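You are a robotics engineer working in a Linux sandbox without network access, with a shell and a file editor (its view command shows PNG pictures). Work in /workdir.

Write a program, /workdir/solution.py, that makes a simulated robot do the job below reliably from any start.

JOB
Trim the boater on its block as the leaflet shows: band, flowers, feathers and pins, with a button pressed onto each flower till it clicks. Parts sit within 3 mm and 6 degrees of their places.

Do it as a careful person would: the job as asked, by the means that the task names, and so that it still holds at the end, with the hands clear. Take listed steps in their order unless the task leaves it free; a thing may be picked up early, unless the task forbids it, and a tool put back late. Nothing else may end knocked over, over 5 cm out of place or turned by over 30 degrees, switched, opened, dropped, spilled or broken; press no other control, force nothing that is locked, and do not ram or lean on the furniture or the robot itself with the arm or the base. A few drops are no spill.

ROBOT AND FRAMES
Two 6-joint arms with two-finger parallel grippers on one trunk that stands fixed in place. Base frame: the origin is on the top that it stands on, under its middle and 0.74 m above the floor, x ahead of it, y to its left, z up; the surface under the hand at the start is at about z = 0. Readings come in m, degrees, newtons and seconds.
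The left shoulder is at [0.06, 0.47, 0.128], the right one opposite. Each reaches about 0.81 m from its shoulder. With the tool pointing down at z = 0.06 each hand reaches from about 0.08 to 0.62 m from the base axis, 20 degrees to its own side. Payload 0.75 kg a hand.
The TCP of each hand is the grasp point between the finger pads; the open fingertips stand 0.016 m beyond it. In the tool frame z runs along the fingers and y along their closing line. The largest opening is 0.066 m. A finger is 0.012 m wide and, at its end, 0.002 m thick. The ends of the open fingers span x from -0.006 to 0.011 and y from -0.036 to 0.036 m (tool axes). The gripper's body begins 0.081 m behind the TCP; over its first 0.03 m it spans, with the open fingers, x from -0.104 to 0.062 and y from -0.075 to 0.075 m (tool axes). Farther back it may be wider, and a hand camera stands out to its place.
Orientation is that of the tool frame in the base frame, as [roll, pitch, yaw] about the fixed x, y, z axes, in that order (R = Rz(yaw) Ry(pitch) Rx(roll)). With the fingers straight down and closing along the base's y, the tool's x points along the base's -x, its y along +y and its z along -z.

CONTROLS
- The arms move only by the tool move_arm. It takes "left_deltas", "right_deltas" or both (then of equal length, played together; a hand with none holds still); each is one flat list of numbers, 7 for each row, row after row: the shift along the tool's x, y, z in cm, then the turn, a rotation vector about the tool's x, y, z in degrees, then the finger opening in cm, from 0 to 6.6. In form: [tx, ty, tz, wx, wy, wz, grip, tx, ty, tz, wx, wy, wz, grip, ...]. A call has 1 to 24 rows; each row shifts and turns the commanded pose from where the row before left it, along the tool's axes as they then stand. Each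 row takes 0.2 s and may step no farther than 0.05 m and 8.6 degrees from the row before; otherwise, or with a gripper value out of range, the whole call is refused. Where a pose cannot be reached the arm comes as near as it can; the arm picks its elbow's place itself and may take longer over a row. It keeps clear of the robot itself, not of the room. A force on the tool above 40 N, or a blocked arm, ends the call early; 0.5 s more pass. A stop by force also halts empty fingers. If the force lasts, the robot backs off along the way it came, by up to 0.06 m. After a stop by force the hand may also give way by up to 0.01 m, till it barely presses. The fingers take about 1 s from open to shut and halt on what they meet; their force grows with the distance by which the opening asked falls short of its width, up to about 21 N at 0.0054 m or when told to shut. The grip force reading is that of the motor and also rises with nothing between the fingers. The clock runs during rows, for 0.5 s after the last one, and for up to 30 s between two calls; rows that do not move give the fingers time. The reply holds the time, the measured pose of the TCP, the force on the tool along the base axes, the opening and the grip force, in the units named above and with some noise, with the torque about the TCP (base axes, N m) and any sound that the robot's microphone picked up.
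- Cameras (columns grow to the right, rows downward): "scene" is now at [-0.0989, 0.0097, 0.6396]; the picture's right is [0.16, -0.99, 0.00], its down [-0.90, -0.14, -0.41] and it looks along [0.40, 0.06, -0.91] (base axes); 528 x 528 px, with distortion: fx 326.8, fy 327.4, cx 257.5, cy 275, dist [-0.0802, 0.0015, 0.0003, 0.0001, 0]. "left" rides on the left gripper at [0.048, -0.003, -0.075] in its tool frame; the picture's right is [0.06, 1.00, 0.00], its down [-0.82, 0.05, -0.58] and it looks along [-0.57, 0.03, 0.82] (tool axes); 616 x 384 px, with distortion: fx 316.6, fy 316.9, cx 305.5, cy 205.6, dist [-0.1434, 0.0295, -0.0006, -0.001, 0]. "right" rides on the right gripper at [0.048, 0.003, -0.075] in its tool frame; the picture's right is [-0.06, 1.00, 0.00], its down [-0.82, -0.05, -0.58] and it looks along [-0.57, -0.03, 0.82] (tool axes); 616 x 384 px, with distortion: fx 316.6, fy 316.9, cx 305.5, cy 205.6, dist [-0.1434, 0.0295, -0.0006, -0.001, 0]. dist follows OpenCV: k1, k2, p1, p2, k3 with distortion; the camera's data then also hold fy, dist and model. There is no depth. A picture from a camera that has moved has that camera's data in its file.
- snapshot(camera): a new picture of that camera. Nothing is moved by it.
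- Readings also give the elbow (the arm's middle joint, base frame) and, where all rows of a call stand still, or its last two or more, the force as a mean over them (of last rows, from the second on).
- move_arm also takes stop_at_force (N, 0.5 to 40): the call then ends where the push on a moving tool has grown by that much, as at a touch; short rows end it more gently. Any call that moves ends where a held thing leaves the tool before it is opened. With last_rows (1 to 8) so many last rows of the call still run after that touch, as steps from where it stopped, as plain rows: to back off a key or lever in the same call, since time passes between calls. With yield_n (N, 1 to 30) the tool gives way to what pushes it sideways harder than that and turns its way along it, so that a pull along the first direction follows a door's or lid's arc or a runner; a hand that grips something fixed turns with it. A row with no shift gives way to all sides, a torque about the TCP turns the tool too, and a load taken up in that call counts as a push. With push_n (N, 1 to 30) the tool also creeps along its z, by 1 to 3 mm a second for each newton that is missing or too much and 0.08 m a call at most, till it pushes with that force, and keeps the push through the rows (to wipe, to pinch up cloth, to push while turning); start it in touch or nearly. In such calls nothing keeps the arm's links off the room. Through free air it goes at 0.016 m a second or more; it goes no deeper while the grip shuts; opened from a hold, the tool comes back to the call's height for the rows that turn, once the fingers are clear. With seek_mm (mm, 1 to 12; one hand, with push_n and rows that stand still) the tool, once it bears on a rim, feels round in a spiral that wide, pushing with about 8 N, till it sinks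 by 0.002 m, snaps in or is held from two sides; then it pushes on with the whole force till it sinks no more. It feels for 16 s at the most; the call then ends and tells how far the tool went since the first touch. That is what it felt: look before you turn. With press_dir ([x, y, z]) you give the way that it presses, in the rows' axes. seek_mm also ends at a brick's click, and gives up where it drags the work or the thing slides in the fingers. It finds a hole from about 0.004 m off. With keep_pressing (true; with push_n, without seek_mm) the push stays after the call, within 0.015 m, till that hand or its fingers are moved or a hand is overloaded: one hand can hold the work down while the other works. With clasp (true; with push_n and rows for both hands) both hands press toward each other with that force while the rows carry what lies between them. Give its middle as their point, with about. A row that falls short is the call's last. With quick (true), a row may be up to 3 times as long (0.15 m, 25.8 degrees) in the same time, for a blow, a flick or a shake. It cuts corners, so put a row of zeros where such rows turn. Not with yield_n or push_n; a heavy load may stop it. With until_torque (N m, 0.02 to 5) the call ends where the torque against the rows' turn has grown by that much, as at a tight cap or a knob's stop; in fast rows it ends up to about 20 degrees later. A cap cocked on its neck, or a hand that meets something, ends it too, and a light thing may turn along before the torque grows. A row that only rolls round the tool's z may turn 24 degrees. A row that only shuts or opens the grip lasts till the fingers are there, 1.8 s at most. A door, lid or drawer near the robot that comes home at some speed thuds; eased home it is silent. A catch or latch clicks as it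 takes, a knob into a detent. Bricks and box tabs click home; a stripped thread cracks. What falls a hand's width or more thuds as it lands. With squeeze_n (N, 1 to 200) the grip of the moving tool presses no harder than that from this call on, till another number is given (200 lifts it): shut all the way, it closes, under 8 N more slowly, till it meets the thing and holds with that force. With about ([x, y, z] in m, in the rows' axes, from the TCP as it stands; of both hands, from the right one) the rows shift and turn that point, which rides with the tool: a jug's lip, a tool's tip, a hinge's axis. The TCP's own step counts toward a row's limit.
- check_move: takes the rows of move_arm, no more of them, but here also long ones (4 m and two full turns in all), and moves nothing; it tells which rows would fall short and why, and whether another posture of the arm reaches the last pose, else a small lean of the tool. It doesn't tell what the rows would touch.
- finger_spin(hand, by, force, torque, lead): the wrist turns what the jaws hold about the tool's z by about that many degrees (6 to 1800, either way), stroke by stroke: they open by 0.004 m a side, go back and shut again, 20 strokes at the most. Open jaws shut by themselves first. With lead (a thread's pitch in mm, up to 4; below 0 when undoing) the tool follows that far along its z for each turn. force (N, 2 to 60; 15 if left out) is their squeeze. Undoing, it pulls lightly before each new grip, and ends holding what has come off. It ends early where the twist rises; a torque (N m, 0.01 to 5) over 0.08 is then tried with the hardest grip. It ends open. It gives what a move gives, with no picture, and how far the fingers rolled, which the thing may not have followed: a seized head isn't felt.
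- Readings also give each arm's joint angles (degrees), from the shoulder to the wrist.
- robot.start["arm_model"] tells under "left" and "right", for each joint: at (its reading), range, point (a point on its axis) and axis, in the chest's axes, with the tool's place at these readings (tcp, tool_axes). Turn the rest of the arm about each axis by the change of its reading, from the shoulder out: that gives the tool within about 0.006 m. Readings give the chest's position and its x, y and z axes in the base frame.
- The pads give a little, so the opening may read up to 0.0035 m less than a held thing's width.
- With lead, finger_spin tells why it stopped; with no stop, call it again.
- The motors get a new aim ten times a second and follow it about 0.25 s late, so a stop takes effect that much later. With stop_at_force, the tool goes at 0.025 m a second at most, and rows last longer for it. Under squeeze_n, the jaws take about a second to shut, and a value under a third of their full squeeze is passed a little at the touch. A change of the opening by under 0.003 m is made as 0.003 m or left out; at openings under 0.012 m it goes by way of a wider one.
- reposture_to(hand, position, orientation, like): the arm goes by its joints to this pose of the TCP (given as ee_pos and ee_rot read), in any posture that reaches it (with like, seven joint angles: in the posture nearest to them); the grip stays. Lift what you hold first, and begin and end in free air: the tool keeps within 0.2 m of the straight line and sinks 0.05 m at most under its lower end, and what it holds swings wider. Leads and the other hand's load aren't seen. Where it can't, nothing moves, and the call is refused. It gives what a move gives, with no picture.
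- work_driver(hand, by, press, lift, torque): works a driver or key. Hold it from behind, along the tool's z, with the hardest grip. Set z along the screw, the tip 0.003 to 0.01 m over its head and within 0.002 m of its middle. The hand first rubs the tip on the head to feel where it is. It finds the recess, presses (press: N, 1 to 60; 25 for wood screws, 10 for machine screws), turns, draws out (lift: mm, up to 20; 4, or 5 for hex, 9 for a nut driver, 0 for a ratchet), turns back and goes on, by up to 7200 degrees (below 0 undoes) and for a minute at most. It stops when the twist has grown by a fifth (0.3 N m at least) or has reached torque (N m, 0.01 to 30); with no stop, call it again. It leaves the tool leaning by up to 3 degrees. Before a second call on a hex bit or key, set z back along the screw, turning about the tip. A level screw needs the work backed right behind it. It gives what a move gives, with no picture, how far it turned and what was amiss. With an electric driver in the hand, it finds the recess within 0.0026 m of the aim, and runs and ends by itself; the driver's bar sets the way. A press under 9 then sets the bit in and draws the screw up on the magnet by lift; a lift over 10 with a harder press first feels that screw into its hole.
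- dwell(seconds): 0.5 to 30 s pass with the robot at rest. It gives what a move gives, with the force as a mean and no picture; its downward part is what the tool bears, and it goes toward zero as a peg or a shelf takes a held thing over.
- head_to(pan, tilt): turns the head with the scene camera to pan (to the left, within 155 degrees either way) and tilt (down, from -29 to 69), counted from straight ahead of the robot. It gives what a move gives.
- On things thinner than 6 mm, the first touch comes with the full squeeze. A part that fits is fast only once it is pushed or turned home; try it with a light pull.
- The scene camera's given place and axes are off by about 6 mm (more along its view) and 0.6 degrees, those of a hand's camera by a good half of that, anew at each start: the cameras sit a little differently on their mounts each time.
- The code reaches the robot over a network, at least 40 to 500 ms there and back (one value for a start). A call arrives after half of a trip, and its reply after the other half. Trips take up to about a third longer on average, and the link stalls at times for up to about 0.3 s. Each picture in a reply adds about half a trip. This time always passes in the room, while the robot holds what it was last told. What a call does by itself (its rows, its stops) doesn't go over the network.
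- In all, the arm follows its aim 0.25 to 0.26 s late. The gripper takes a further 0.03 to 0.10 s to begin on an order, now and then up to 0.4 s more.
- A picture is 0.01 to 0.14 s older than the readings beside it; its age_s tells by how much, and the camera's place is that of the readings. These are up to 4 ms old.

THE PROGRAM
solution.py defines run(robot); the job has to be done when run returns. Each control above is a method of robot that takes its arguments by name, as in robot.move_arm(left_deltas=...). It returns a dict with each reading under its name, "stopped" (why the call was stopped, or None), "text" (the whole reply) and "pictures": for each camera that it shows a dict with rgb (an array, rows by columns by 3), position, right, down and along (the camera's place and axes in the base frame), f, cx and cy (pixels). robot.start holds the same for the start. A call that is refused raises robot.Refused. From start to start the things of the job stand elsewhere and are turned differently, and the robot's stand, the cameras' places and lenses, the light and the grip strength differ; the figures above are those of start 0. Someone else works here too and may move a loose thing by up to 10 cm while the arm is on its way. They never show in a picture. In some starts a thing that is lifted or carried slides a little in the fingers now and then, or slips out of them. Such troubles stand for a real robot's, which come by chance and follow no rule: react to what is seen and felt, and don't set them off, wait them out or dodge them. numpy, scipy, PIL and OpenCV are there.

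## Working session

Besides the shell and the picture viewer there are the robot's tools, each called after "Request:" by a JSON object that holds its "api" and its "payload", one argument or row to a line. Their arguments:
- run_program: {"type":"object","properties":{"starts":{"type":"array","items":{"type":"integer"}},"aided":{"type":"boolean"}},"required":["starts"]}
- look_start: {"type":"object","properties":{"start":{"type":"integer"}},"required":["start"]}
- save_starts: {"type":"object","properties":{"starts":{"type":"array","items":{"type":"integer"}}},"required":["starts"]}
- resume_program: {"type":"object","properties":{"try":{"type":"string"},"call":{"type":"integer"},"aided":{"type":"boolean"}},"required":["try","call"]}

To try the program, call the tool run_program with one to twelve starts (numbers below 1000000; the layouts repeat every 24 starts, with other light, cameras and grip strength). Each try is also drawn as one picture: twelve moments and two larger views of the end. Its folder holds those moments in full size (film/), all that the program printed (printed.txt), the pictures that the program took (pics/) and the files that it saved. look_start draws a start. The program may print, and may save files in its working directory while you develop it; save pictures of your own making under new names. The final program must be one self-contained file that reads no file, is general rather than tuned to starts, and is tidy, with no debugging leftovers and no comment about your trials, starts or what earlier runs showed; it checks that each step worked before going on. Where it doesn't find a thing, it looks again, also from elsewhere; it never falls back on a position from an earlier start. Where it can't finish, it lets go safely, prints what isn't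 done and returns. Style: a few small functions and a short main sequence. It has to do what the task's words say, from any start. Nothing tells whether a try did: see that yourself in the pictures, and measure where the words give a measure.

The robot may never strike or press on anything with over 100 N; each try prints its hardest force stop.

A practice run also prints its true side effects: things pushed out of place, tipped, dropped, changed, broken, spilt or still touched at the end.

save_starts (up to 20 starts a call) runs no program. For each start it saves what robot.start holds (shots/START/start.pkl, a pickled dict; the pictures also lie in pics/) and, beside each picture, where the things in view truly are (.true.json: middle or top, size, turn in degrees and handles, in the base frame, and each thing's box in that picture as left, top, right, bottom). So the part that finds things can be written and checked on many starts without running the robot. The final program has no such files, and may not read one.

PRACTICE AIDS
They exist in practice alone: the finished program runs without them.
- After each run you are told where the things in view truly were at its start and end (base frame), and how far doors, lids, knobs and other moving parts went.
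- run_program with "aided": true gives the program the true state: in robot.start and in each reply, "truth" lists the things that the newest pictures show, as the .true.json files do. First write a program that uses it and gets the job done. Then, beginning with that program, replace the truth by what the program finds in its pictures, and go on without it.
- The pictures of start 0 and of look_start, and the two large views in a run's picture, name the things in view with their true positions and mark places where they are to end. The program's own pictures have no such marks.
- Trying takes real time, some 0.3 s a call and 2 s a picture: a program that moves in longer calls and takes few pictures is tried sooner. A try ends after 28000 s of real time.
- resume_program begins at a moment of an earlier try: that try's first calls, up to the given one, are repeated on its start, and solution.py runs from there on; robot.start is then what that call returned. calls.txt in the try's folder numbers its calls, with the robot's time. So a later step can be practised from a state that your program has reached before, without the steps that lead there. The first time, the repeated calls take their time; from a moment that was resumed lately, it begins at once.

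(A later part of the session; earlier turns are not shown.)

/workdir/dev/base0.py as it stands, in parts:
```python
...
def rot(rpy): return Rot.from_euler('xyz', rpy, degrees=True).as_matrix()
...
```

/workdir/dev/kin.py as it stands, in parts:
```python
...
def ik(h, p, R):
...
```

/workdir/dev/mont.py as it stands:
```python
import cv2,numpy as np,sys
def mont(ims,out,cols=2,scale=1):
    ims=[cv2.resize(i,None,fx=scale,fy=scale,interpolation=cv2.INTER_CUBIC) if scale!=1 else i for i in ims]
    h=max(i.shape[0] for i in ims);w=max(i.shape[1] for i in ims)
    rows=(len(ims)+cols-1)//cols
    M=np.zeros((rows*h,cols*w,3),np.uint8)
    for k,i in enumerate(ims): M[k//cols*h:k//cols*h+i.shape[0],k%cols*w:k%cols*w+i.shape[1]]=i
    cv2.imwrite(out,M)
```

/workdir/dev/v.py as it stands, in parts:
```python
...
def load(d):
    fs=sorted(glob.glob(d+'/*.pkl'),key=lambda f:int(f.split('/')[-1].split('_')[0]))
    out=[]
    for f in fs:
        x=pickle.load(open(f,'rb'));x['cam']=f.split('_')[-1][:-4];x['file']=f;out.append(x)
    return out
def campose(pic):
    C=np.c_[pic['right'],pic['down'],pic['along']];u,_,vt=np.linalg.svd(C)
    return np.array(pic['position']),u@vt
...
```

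View /workdir/pics/a.png

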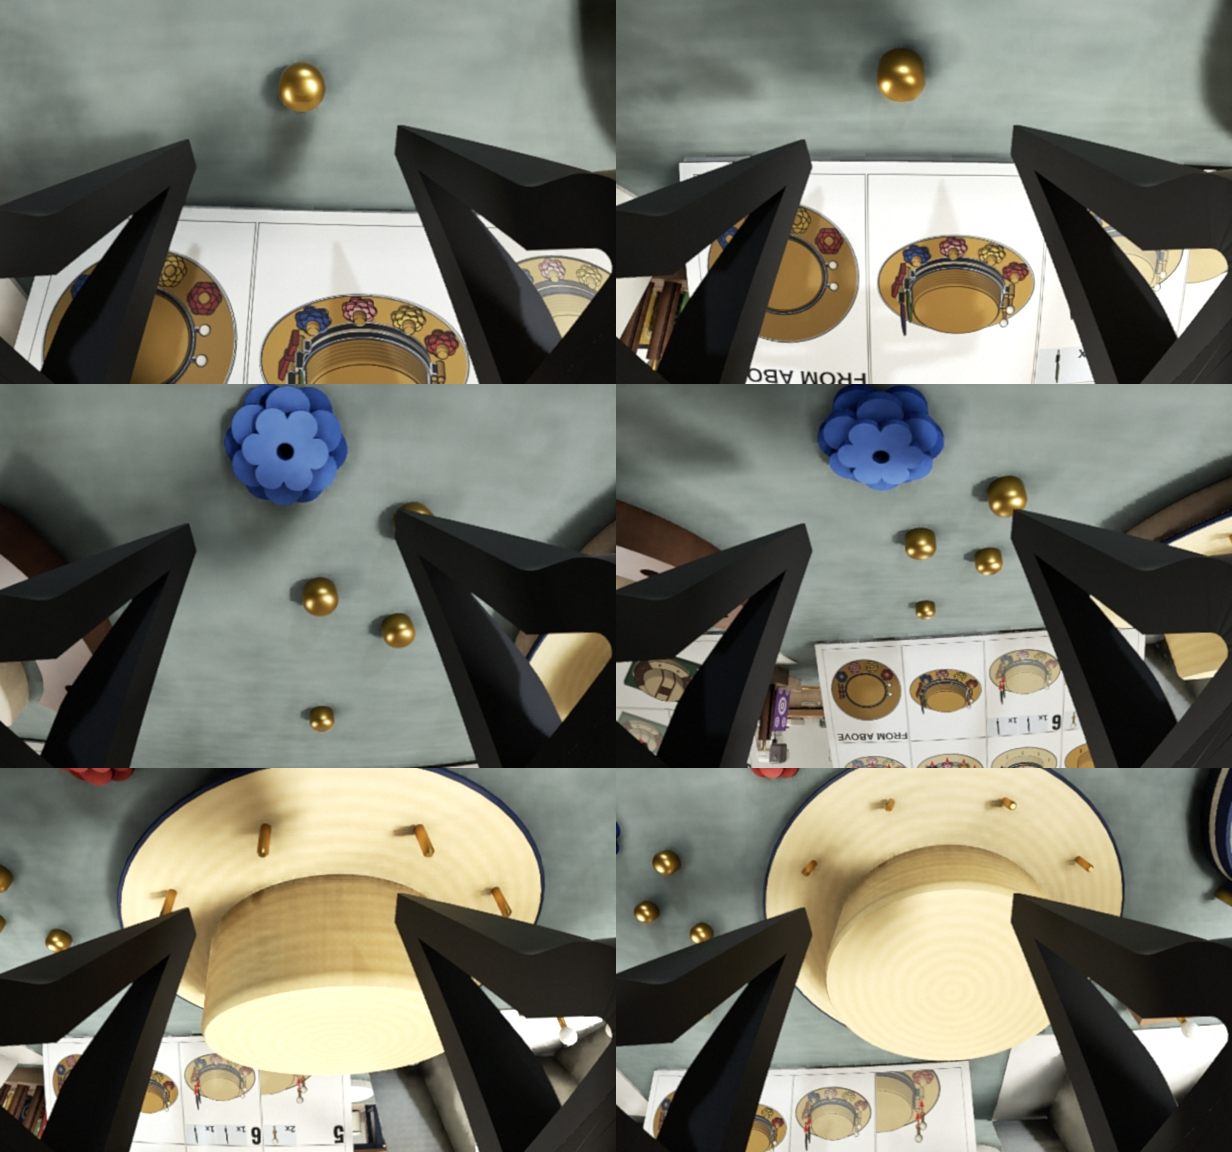

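View /workdir/pics/b.png

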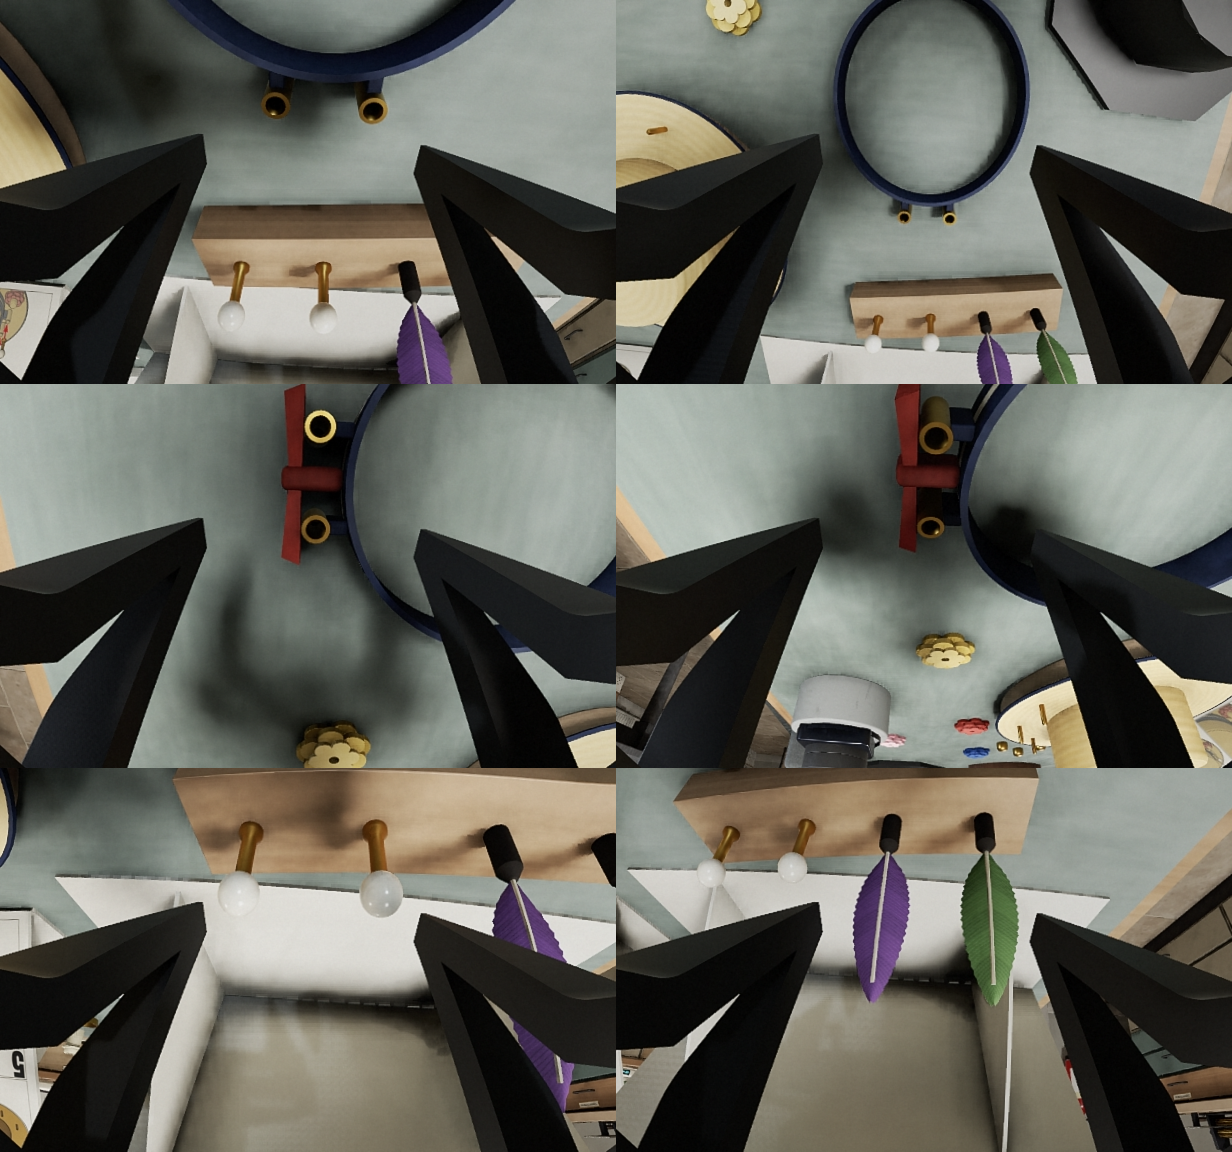

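View /workdir/pics/c.png

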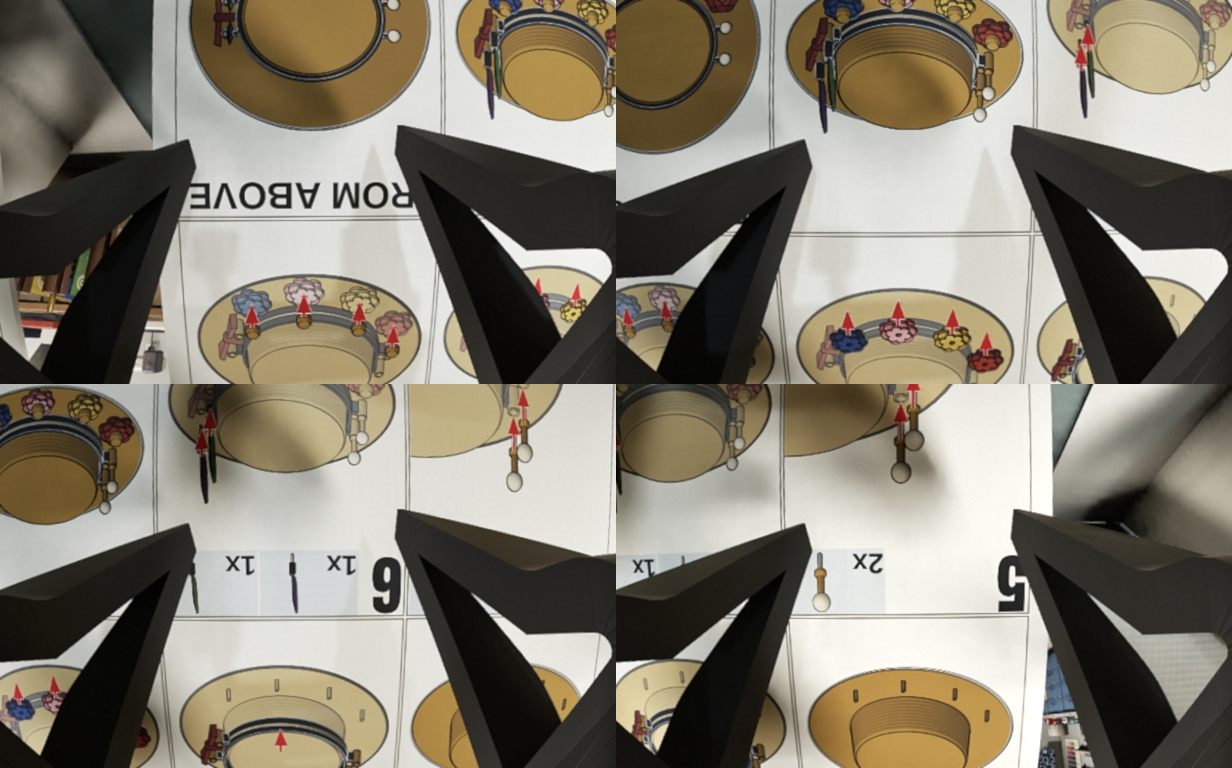

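```bash
cd /workdir; cat dev/e4.py; python3 -c "
exec(open('dev/v.py').read())
np.set_printoptions(precision=2,suppress=True,linewidth=200)
L=pickle.load(open('runs/007_start0/log.pk','rb'))
print(len(L)); print(L[0])
"
```

```text
import io,contextlib
def run(robot):
    b = Bot(robot); LOG=[]
    def go(h,p,R,tag,**kw):
        with contextlib.redirect_stdout(io.StringIO()): b.go(h,p,R,**kw)
        LOG.append((tag,h,np.array(p),R,{k:v for k,v in b.last.items() if k not in('pictures','truth')}))
    go('left', [0.25,0.35,0.3], DOWN,'park')
    h='right';P=np.array([0.2,-0.1,0.10])
    go(h,P+[0,0,.1],DOWN,'up'); go(h,P,DOWN,'down')
    for k in range(4): go(h,P,DOWN,'still',still=3)
    for ax in range(3):
        p=P.copy()
        for s in [1]*7+[-1]*12+[1]*5:
            p=p+np.eye(3)[ax]*.001*s; go(h,p,DOWN,'xyz'[ax])
    for k in range(10): go(h,P-[0,0,.005*k],DOWN,'desc')
    # fingers against the leaflet / hat
    for h in ('right','left'):
        T={t['name']:t for t in robot.start['truth']}
        hat=np.array(T['plain boater']['centre'])
        go(h,[hat[0]-.02,hat[1]+SIDE[h]*.1,.25],DOWN,'x')
        R=Rz(-50*SIDE[h])@Ry(10)@DOWN
        go(h,[hat[0]-.015,hat[1]+SIDE[h]*.02,.135],R,'x')
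        for g in (6.6,5.4,4.5,3.2,1.8,1.0,0.4,0):
            go(h,b.cmd[h][0],R,'grip',grip=g,still=4); b.snap(h)
        go(h,[hat[0]-.02,hat[1]+SIDE[h]*.1,.25],DOWN,'x',grip=6.6)
        go(h, [0.25,0.35*SIDE[h],0.3], DOWN,'park')
    pickle.dump(LOG,open('log.pk','wb'))
113
('park', 'left', array([0.25, 0.35, 0.3 ]), array([[-1.,  0.,  0.],
       [ 0.,  1.,  0.],
       [ 0.,  0., -1.]]), {'stopped': None, 'text': "time: 1.4\nleft_ee_pos: [0.2534, 0.3487, 0.2988]\nleft_ee_rot: [-179.6, 0.2, -179.9]\nleft_wrist_force: [5.0, -2.6, 3.6]\nleft_wrist_torque: [-0.12, -0.26, 0.04]\nleft_gripper_width: 0.0661\nleft_grip_force: 0.1\nleft_joint angles: [31.8, -23.4, 0.0, 99.6, 0.3, 103.5, 31.9]\nleft_elbow: [0.005, 0.504, 0.4271]\nright_ee_pos: [0.3438, -0.0809, 0.2475]\nright_ee_rot: [-179.1, -0.6, -179.8]\nright_wrist_force: [3.0, 4.1, 2.2]\nright_wrist_torque: [-0.04, 0.02, -0.01]\nright_gripper_width: 0.0661\nright_grip_force: 0.1\nright_joint angles: [53.9, 29.1, 0.0, 44.3, 0.0, 107.7, 53.6]\nright_elbow: [0.1773, -0.31, 0.361]\nleft joints allow a turn about the tool's z of: [200.0, -140.0]\nchest position: [-0.0001, -0.0001, 0.1279]\nchest axes: [[1.0, 0.0, 0.0], [0.0, 1.0, 0.0], [0.0, 0.0, 1.0]]\nhead pan, tilt: [8.9, 66.0]", 'time': 1.4, 'left_ee_pos': [0.2534, 0.3487, 0.2988], 'left_ee_rot': [-179.6, 0.2, -179.9], 'left_wrist_force': [5.0, -2.6, 3.6], 'left_wrist_torque': [-0.12, -0.26, 0.04], 'left_gripper_width': 0.0661, 'left_grip_force': 0.1, 'left_joint angles': [31.8, -23.4, 0.0, 99.6, 0.3, 103.5, 31.9], 'left_elbow': [0.005, 0.504, 0.4271], 'right_ee_pos': [0.3438, -0.0809, 0.2475], 'right_ee_rot': [-179.1, -0.6, -179.8], 'right_wrist_force': [3.0, 4.1, 2.2], 'right_wrist_torque': [-0.04, 0.02, -0.01], 'right_gripper_width': 0.0661, 'right_grip_force': 0.1, 'right_joint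 angles': [53.9, 29.1, 0.0, 44.3, 0.0, 107.7, 53.6], 'right_elbow': [0.1773, -0.31, 0.361], "left joints allow a turn about the tool's z of": [200.0, -140.0], 'chest position': [-0.0001, -0.0001, 0.1279], 'chest axes': [[1.0, 0.0, 0.0], [0.0, 1.0, 0.0], [0.0, 0.0, 1.0]], 'head pan, tilt': [8.9, 66.0]})
```

```bash
cd /workdir; python3 -c "
exec(open('dev/v.py').read())
mont([cv2.imread(f'shots/{i}/pics/000_scene.png')[60:400] for i in range(0,24,2)],'pics/a.png',3)
"
```

```text
(no output)
```

View /workdir/pics/a.png

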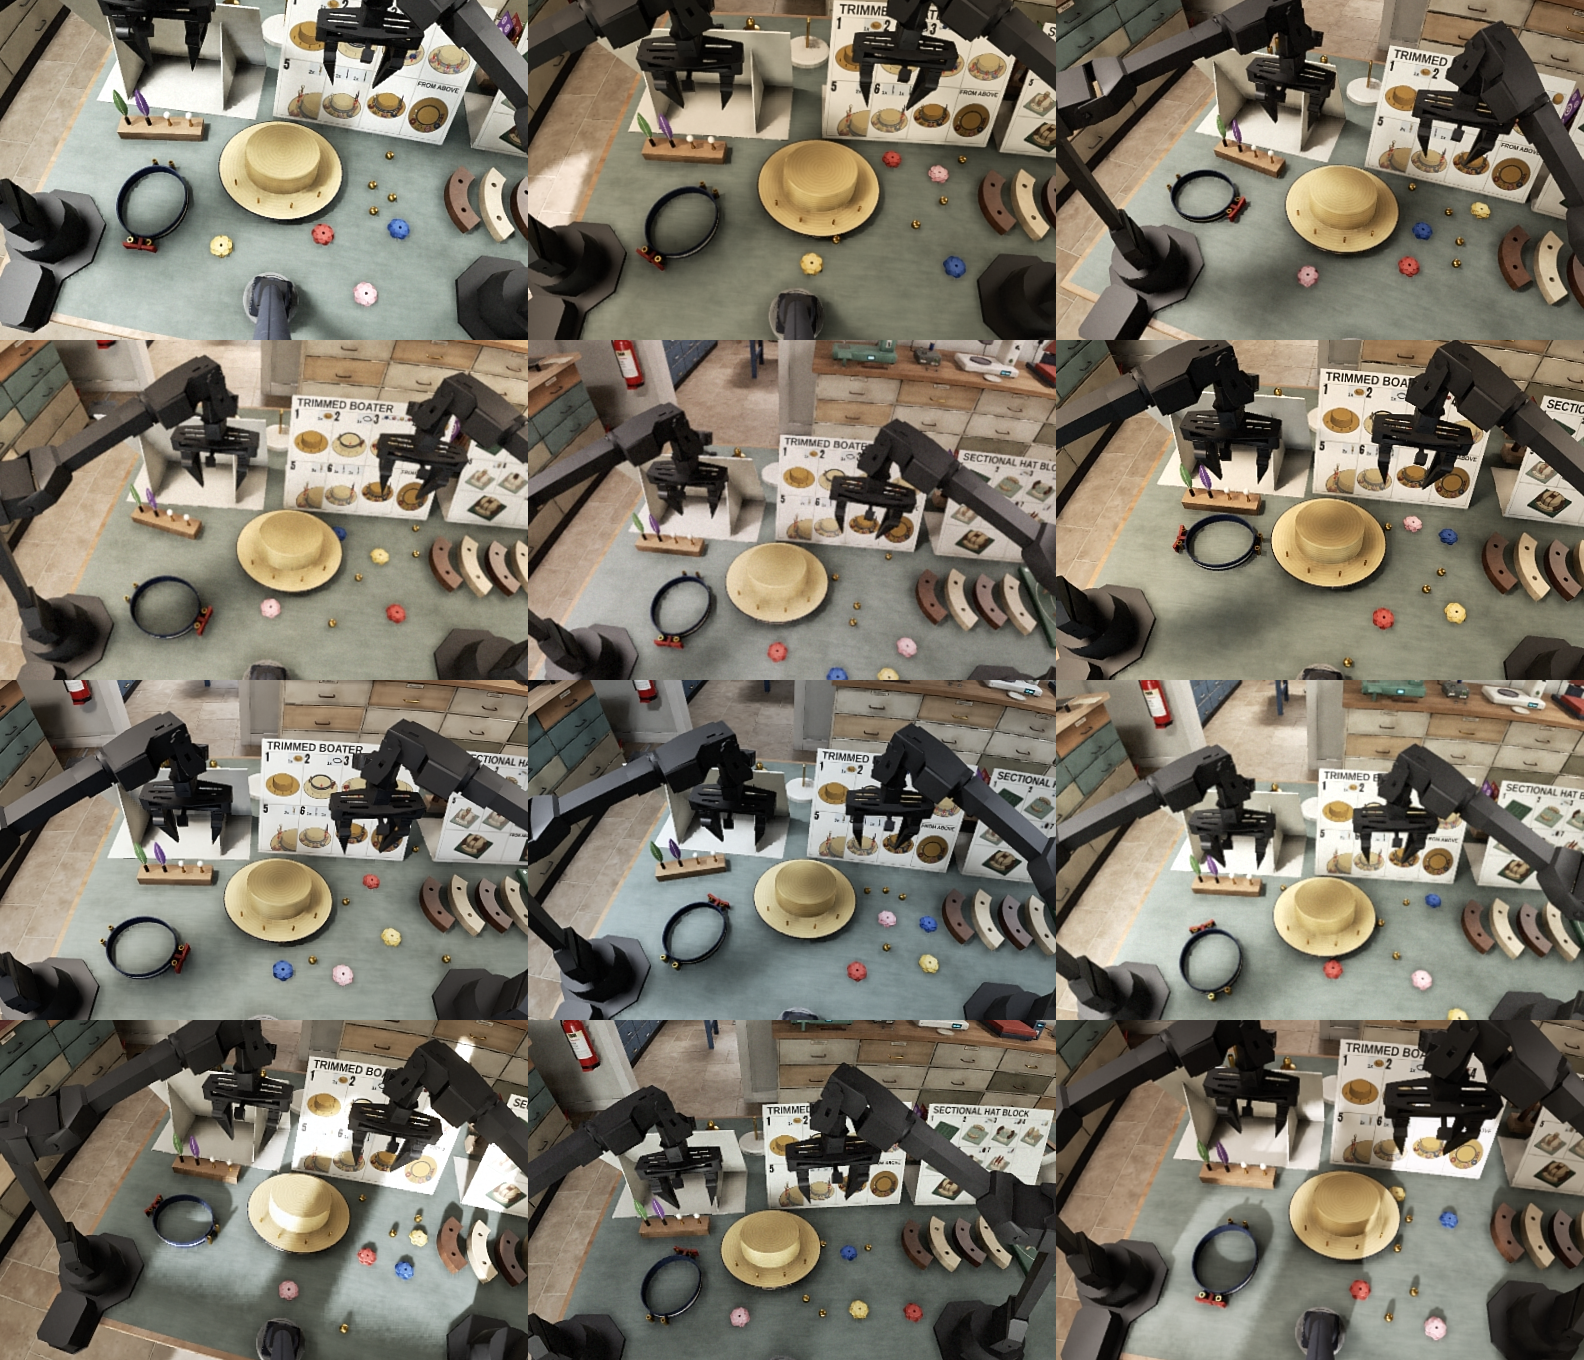

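```bash
cd /workdir; python3 -c "
exec(open('dev/v.py').read())
np.set_printoptions(precision=2,suppress=True,linewidth=200)
L=pickle.load(open('runs/007_start0/log.pk','rb'))
prev={}
for i,(tag,h,p,R,r) in enumerate(L):
    qc=ik(h,p,R);qr=ik(h,np.array(r[h+'_ee_pos']),rot(r[h+'_ee_rot']))
    if tag!='grip' and (tag not in 'xyz' or i%3==0 or i>85): print(i,tag,h[0],'lag',qc-qr,'moved',qr-prev.get(h,qr),'e',(np.array(r[h+'_ee_pos'])-p)*1e3)
    prev[h]=qr
"
```

```text
0 park l lag [ 0.38 -0.35  0.04 -0.24  0.7   0.23] moved [0. 0. 0. 0. 0. 0.] e [ 3.4 -1.3 -1.2]
1 up r lag [ 0.13 -1.43  0.93  0.2  -0.28  0.42] moved [0. 0. 0. 0. 0. 0.] e [ 3.   3.5 -5.1]
2 down r lag [ 0.23  0.82  0.71  0.27 -0.8   0.24] moved [ -0.1    1.86  14.25  -0.07 -17.63   0.18] e [2.8 0.4 9.2]
3 still r lag [ 0.22  0.84  0.54  0.27 -0.63  0.23] moved [ 0.01 -0.01  0.18 -0.   -0.17  0.01] e [2.6 0.1 8.4]
4 still r lag [ 0.21  0.77  0.56  0.31 -0.69  0.2 ] moved [ 0.01  0.06 -0.02 -0.04  0.06  0.03] e [2.6 0.  8.1]
5 still r lag [ 0.22  0.78  0.46  0.31 -0.59  0.21] moved [-0.01 -0.    0.1  -0.   -0.1  -0.01] e [ 2.6 -0.2  7.6]
6 still r lag [ 0.21  0.77  0.38  0.31 -0.51  0.2 ] moved [ 0.01  0.    0.08 -0.   -0.08  0.01] e [ 2.5 -0.3  7.2]
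9 x r lag [-0.14  0.87  0.05  0.31 -0.28 -0.25] moved [-0.07 -0.01  0.08  0.04 -0.16  0.01] e [-0.1 -0.3  6.3]
12 x r lag [-0.34  0.68 -0.19  0.32 -0.16 -0.36] moved [-0.06  0.22 -0.05  0.02  0.05 -0.16] e [-1.7 -0.7  3.8]
15 x r lag [ 0.07  0.51 -0.11  0.32 -0.07  0.05] moved [ 0.01  0.02 -0.01 -0.   -0.01  0.01] e [ 1.2 -1.1  3. ]
18 x r lag [ 0.14  0.29  0.2   0.32 -0.16  0.12] moved [ 0.11  0.   -0.01 -0.    0.    0.11] e [ 2.1 -0.1  3. ]
21 x r lag [ 0.17  0.07  0.46  0.43 -0.16  0.12] moved [ 0.2   0.01 -0.04 -0.1  -0.01  0.24] e [3.1 0.9 2.7]
24 x r lag [ 0.13 -0.05  0.42  0.4  -0.23  0.19] moved [ 0.12 -0.07  0.2  -0.04 -0.04  0.04] e [2.6 0.6 1.7]
27 x r lag [-0.21  0.01  0.1   0.44 -0.07 -0.17] moved [-0.1  -0.01  0.03  0.   -0.02 -0.1 ] e [0.1 0.3 0.6]
30 x r lag [-0.41  0.16 -0.11  0.44 -0.01 -0.47] moved [-0.01  0.01 -0.01  0.    0.   -0.01] e [-1.5  0.   0.6]
33 y r lag [-0.02  0.55 -0.42  0.36  0.1  -0.05] moved [-0.02  0.14 -0.29  0.04  0.07 -0.04] e [ 0.4 -1.9  1.8]
36 y r lag [-0.03  0.56 -0.45  0.4   0.03  0.02] moved [ 0.14  0.14 -0.12 -0.04  0.07  0.06] e [ 0.3 -2.3  1.7]
39 y r lag [-0.09  0.07  0.22  0.4  -0.15 -0.03] moved [0. 0. 0. 0. 0. 0.] e [0.9 0.4 1.6]
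42 y r lag [-0.27 -0.35  0.34  0.41 -0.16 -0.22] moved [ 0.   -0.03  0.08 -0.   -0.05  0.  ] e [-0.1  1.2 -0.8]
45 y r lag [-0.28 -0.78  0.21  0.37 -0.04 -0.32] moved [-0.11 -0.02  0.23  0.06 -0.09 -0.04] e [-0.5  0.8 -4.4]
48 y r lag [-0.3  -0.89  0.52  0.47 -0.21 -0.37] moved [-0.08 -0.19  0.1  -0.1   0.05 -0.04] e [ 0.1  1.7 -3.6]
51 y r lag [-0.09 -0.48 -0.04  0.43  0.03 -0.15] moved [ 0.   -0.01 -0.01  0.    0.02 -0.  ] e [ 0.6 -0.6 -3.5]
54 y r lag [ 0.08  0.   -0.42  0.39  0.02  0.03] moved [ 0.    0.03 -0.12  0.    0.09  0.  ] e [ 0.9 -2.7 -2. ]
57 z r lag [ 0.08 -0.19 -0.33  0.39  0.12  0.04] moved [ 0.01  0.   -0.04  0.    0.04  0.  ] e [ 1.2 -2.  -2.9]
60 z r lag [ 0.   -0.34 -0.5   0.4   0.13 -0.04] moved [ 0.04 -0.01 -0.15  0.06  0.29  0.01] e [ 0.4 -2.7 -4.8]
63 z r lag [-0.03 -0.2  -0.21  0.43 -0.08  0.02] moved [-0.02 -0.03  0.    0.04 -0.07 -0.03] e [ 0.6 -1.8 -2.4]
66 z r lag [-0.    0.03  0.15  0.38 -0.25  0.06] moved [0. 0. 0. 0. 0. 0.] e [ 1.1 -0.5  0.9]
69 z r lag [-0.02  0.24  0.09  0.46 -0.06  0.01] moved [ 0.   -0.05  0.28 -0.06 -0.36  0.03] e [ 1.4 -0.1  2.1]
72 z r lag [-0.01  0.43  0.39  0.39 -0.37  0.05] moved [ 0.01 -0.01  0.02  0.04 -0.1  -0.  ] e [1.5 0.6 4.9]
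75 z r lag [-0.05  0.32  0.25  0.45  0.02 -0.02] moved [ 0.01  0.05 -0.05 -0.04  0.09  0.03] e [1.6 1.1 3.4]
78 z r lag [-0.03  0.14 -0.16  0.43  0.38  0.01] moved [0. 0. 0. 0. 0. 0.] e [1.3 0.1 0.2]
79 desc r lag [-0.02  0.16 -0.18  0.43  0.39  0.02] moved [-0.01 -0.02  0.02  0.   -0.01 -0.01] e [1.3 0.  0.2]
80 desc r lag [-0.01  0.42  0.47  0.41 -0.21  0.04] moved [-0.01  0.09 -0.13  0.01 -0.28 -0.02] e [1.9 1.5 5.2]
81 desc r lag [-0.03  0.58  0.51  0.48 -0.28 -0.01] moved [ 0.02  0.2   0.47 -0.07 -0.81  0.05] e [2.  1.6 6.5]
82 desc r lag [-0.07  0.48  0.5   0.48 -0.16 -0.06] moved [ 0.03  0.48  0.52 -0.   -1.    0.04] e [1.9 2.  5.7]
83 desc r lag [-0.05  0.52  0.48  0.49 -0.19 -0.05] moved [-0.02  0.35  0.49 -0.   -0.85 -0.01] e [2.  1.9 5.9]
84 desc r lag [-0.04  0.58  0.58  0.49 -0.36 -0.05] moved [-0.01  0.34  0.37 -0.   -0.71 -0.  ] e [2.1 2.  6.8]
85 desc r lag [-0.05  0.64  0.56  0.49 -0.4  -0.16] moved [ 0.01  0.35  0.48 -0.01 -0.83  0.12] e [2.  1.9 7.1]
86 desc r lag [-0.06  0.68  0.54  0.5  -0.41 -0.18] moved [ 0.01  0.4   0.46 -0.   -0.86  0.02] e [1.9 1.9 7.2]
87 desc r lag [-0.02  0.64  0.6   0.5  -0.43 -0.05] moved [-0.04  0.48  0.36 -0.   -0.84 -0.14] e [2.3 2.1 7.2]
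88 desc r lag [-0.04  0.63  0.61  0.5  -0.43 -0.08] moved [ 0.02  0.46  0.39 -0.   -0.85  0.03] e [2.2 2.3 7.2]
89 x r lag [-0.12  0.84 -0.74  0.45  0.13 -0.04] moved [ -7.72   2.86 -41.75   0.06  39.47  -7.84] e [-1.  -3.1  2.7]
90 x r lag [-0.14  0.68 -1.03  0.28  0.59 -0.54] moved [  2.82  26.82 -21.97   2.72   4.83 -46.21] e [-0.8 -0.8  1. ]
99 x r lag [-0.01 -1.14  0.3  -0.03  0.47  0.38] moved [ -2.91 -25.2   21.5   -2.38  -5.35  46.15] e [ 2.1  4.3 -7.3]
100 park r lag [ 0.99 -0.35  0.06 -0.28  0.81  0.83] moved [-30.2  -42.42  38.26   0.25   3.28 -29.64] e [ 5.  -0.4 -1.1]
101 x l lag [ 0.19  0.69 -1.13 -0.09  0.39  0.38] moved [ 26.71  32.84 -25.67  -0.15  -6.73  26.36] e [-0.8  3.4 -1. ]
102 x l lag [ 0.04 -0.05  0.56  0.31 -0.68 -0.33] moved [  3.7   24.23 -15.62   1.75   1.27 -45.65] e [1.1 0.9 2.5]
111 x l lag [-0.25 -1.33  0.64 -0.03 -0.04  0.25] moved [ -3.25 -22.53  14.44  -1.87  -1.02  45.87] e [ 0.7 -4.8 -6.2]
112 park l lag [-0.12  0.07  0.    0.02  0.51 -0.22] moved [-26.65 -35.27  27.48  -0.04   6.49 -26.05] e [ 1.1 -1.2  0.3]
```

```bash
cd /workdir; python3 -c "
exec(open('dev/v.py').read())
np.set_printoptions(precision=4,suppress=True,linewidth=200)
for run in ('006_start0','006_start7'):
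  D=load('runs/'+run)
  print({k:v for k,v in D[1]['pic'].items() if k!='rgb'}); print(D[1]['snap'].keys(), D[1]['snap']['text'][:200])
  for h in ('right','left'):
    o=[]
    for d in D:
        if d['cam']!=h: continue
        c,C=campose(d['pic']);p=np.array(d['read'][h+'_ee_pos']);R=rot(d['read'][h+'_ee_rot'])
        o.append(np.r_[R.T@(c-p)*1e3,Rot.from_matrix(R.T@C).as_euler('xyz',degrees=True)])
    print(h,np.mean(o,0),np.std(o,0))
"; cat dev/e3.py; cat dev/ba2.py | head -70
```

```text
{'position': array([ 0.1355, -0.2035,  0.2757]), 'right': array([-0.6329,  0.7303,  0.2574]), 'down': array([0.4723, 0.1006, 0.8757]), 'along': array([ 0.6136,  0.6757, -0.4086]), 'f': 316.6, 'cx': 305.5, 'cy': 205.6, 'fy': 316.9, 'dist': array([-0.1434,  0.0295, -0.0006, -0.001 ,  0.    ]), 'model': 'radial', 'age_s': 0.124}
dict_keys(['stopped', 'text', 'taken', 'truth']) taken
right [ 47.8168   2.2495 -74.7737 -35.0749  -0.02    93.3937] [0.6793 0.3986 0.3245 0.0359 0.0337 0.0593]
left [ 47.8761  -2.6429 -74.5894 -35.1102  -0.008   86.5451] [0.2578 0.1941 0.2049 0.0385 0.0289 0.0281]
{'position': array([ 0.1865, -0.2002,  0.2718]), 'right': array([-0.6329,  0.7303,  0.2573]), 'down': array([0.4665, 0.0944, 0.8794]), 'along': array([ 0.618 ,  0.6766, -0.4004]), 'f': 316.6, 'cx': 305.5, 'cy': 205.6, 'fy': 316.9, 'dist': array([-0.1434,  0.0295, -0.0006, -0.001 ,  0.    ]), 'model': 'radial', 'age_s': 0.112}
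dict_keys(['stopped', 'text', 'taken', 'truth']) taken
right [ 47.2312   2.9689 -74.3862 -35.0902   0.0829  93.4611] [0.3274 0.6629 0.2995 0.0842 0.0549 0.0554]
left [ 48.1994  -2.7827 -74.5517 -35.022    0.0341  86.5833] [0.2528 0.3045 0.207  0.0532 0.084  0.0721]
def aim(target, dist, R, off=0.3):
    along = np.array([-0.57,0,0.82]); down=np.array([-0.82,0,-0.57])
    d = along - off*down; d/=np.linalg.norm(d)
    return np.array(target) - R@d*dist - R@np.array([0.048,0,-0.075])
def run(robot):
    b = Bot(robot)
    T={t['name']:t for t in robot.start['truth']}
    hat=np.array(T['plain boater']['centre']); hat[2]=0.04
    rng=np.random.default_rng(1)
    b.go('left', [0.25,0.35,0.3], DOWN)
    b.go('right', [0.25,-0.3,0.3], DOWN)
    b.snap('scene')
    for h in ('right','left'):
        n=0
        while n<22:
            yaw=rng.uniform(-110,110)-SIDE[h]*40
            R=Rx(rng.uniform(-20,20))@Rz(yaw)@Ry(rng.uniform(-25,25))@DOWN
            p=aim(hat,rng.uniform(0.24,0.36),R)
            q=ik(h,p,R)
            if q is None or q[2]<40 or abs(q[5])>160 or q[4]>120 or p[2]<0.14 or p[0]>hat[0]+0.05 or p[0]<0.15: continue
            b.go(h,p,R,still=1); b.snap(h); n+=1
            print(np.round(q,1))
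            b.cmd[h]=(p,R)
        b.go(h, [0.25,0.3*SIDE[h],0.3], DOWN)
    band=np.array(T['navy hat band']['centre'])
    for yaw,pitch,dist in ((0,10,.28),(-45,0,.26),(-90,-10,.25),(-130,10,.28),(-90,20,.25),(-45,-25,.22),(-90,-35,.22)):
        R=Rz(yaw)@Ry(pitch)@DOWN
        b.go('left',aim(band,dist,R,0.27),R,still=1); b.snap('left')
    b.go('left', [0.25,0.3,0.3], DOWN)
    L=np.array(T['leaflet']['centre'])
    R=Ry(-45)@DOWN
    for dy in (-0.157,-0.05):
        b.go('right',aim([L[0]-0.055,L[1]+dy,0.055],0.155,R,0.2),R,still=1); b.snap('right')
    b.go('right', [0.25,-0.3,0.3], DOWN)
exec(open('/workdir/dev/ba1.py').read().split("if __name__")[0])
from scipy.sparse import lil_matrix
def blob(pic,uv,rad,kind,mask):
    r=int(rad*2.2+8);u,v=np.round(uv).astype(int)
    if not(rad+3<u<613-rad and rad+3<v<380-rad):return None
    x0,y0=max(u-r,0),max(v-r,0)
    w=pic['rgb'][y0:v+r,x0:u+r].astype(np.float32);mk=mask[y0:v+r,x0:u+r]
    w=cv2.GaussianBlur(w,(0,0),.7);s=w.sum(2)+30
    if kind=='button':
        f=(w[...,0]-w[...,2])/s;m=f>np.median(f)+.09
    elif kind=='peg':
        f=(w[...,0]-w[...,2])/s;m=f>np.median(f)+.08
    else:
        ch=w/s[...,None];f=np.linalg.norm(ch-np.median(np.vstack([ch[0],ch[-1],ch[:,0],ch[:,-1]]),0),axis=2);m=f>.035
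    n,l,st,c=cv2.connectedComponentsWithStats(m.astype(np.uint8))
    best=None
    for i in range(1,n):
        b=(l==i).astype(np.uint8)
        cn=cv2.convexHull(cv2.findNonZero(b));M=cv2.moments(cn)
        if M['m00']<4 or st[i,0]==0 or st[i,1]==0 or st[i,0]+st[i,2]>=m.shape[1] or st[i,1]+st[i,3]>=m.shape[0] or (mk&(b>0)).any():continue
        a=M['m00']/(np.pi*rad*rad)
        if not (.5<a<1.5 or kind=='peg' and .1<a<1.5):continue
        p=np.array([M['m10'],M['m01']])/M['m00']+[x0,y0]
        if best is None or np.linalg.norm(p-uv)<np.linalg.norm(best-uv):best=p
    return best
def pegs(G): return np.array([[G['p1x'],G['p1y']],[G['p2x'],G['p2y']],[G['p2x'],-G['p2y']],[G['p1x'],-G['p1y']]])
views=[]
for run,H in (('runs/006_start0',[.292,.02,0]),('runs/006_start7',[.342,.02,0])):
    D=load(run);H=np.array(H)
    T=json.load(open(f"shots/{run.split('start')[1]}/pics/000_scene.true.json"))['things']
    L=[(np.array(t['centre'])*[1,1,0]+[0,0,.0065 if 'button' in t['name'] else .0045],'button' if 'button' in t['name'] else 'flower') for t in T if 'button' in t['name'] or 'flower' in t['name']]
    for cam in ('right','left'):
        DD=[d for d in D[1:45] if d['cam']==cam];mask=finger_mask(DD)
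        for d in DD: views.append(dict(d=d,H=H,L=L,mask=mask,x=np.zeros(6),run=run,p0=campose(d['pic']),tcp=np.array(d['read'][cam+'_ee_pos'])))
G=dict(G0);keys=['a','b','zb','p1x','p1y','p2x','p2y','pr','ph']
def vres(v,G,x,w):
    pose=moved(v['p0'],x,v['tcp']);pic=v['d']['pic']
    r=[resid(pic,v['H'],G,pose,v['m'])/.3]
    if v['lm']: r.append((proj(pic,np.array([a for a,b in v['lm']]),pose)-[b for a,b in v['lm']]).ravel()/.7)
    if v['pm']: r.append((proj(pic,np.c_[pegs(G),[.028+G['ph']/2]*4][[a for a,b in v['pm']]]+v['H'],pose)-[b for a,b in v['pm']]).ravel()/.7)
    return np.concatenate(r+[x[:3]/.01,x[3:]/.05])
def rw(r): return 1/np.sqrt(1+(r/2)**2)
for it,(reach,kinds) in enumerate(((20,'brim'),(8,'brim'),(4,'brim'),(3,'brim'),(3,'brim peg tip foot'),(2,'brim peg tip foot'),(2,'brim peg tip foot'))):
    for v in views:
        pose=moved(v['p0'],v['x'],v['tcp']);pic=v['d']['pic']
        v['m']=measure(v['d'],v['H'],G,pose,reach,v['mask'],kinds);v['lm']=[];v['pm']=[]
        for X,k in v['L']:
            z=((X-pose[0])@pose[1])[2]
            if z<.05 or behind_cyl(X[None]-v['H'],pose[0]-v['H'],.15,.16,0.005,.03)[0] or behind_cyl(X[None]-v['H'],pose[0]-v['H'],.09,.1,0,.1)[0]:continue
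            p=blob(pic,proj(pic,X,pose),(.009 if k=='button' else .02)*316/z,k,v['mask'])
            if p is not None:v['lm'].append((X,p))
        if 1<=it<4:
          for i,X in enumerate(np.c_[pegs(G),[.037]*4]):
            if behind_cyl(X[None],pose[0]-v['H'],.078,.088,0,.09)[0]:continue
            X=X+v['H'];p=blob(pic,proj(pic,X,pose),.006*316/((X-pose[0])@pose[1])[2],'peg',v['mask'])
            if p is not None:v['pm'].append((i,p))
    for inner in range(4):
        kk=keys if it>=4 else keys[:7] if it>=2 else []
        S=np.eye(len(kk))/.005**2;bb=np.zeros(len(kk));st=[]
        for v in views:
            r=vres(v,G,v['x'],0);w=rw(r/(reach/2));w[-6:]=1
            Jx=np.array([(vres(v,G,v['x']+1e-5*e,0)-r)/1e-5 for e in np.eye(6)]).T*w[:,None]
            Jg=np.array([(vres(v,{**G,k:G[k]+1e-5},v['x'],0)-r)/1e-5 for k in kk]).reshape(len(kk),len(r)).T*w[:,None]
            A=np.linalg.inv(Jx.T@Jx);B=Jx.T@Jg;r=r*w
            S+=Jg.T@Jg-B.T@A@B;bb+=Jg.T@r-B.T@A@Jx.T@r;st.append((A,B,Jx.T@r));v['cov']=A
        dg=-np.linalg.solve(S,bb) if kk else np.zeros(0)
        for k,e in zip(kk,dg):G[k]+=e
        for v,(A,B,g) in zip(views,st):v['x']=v['x']-A@(g+B@dg)
    print(it,{k:round(x*1000,2) for k,x in G.items()},np.mean([len(v['lm']) for v in views]),np.mean([len(v['pm']) for v in views]),np.median(np.abs(np.concatenate([vres(v,G,v['x'],0) for v in views]))),flush=True)
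pickle.dump((G,views),open('dev/ba2.pkl','wb'))
```

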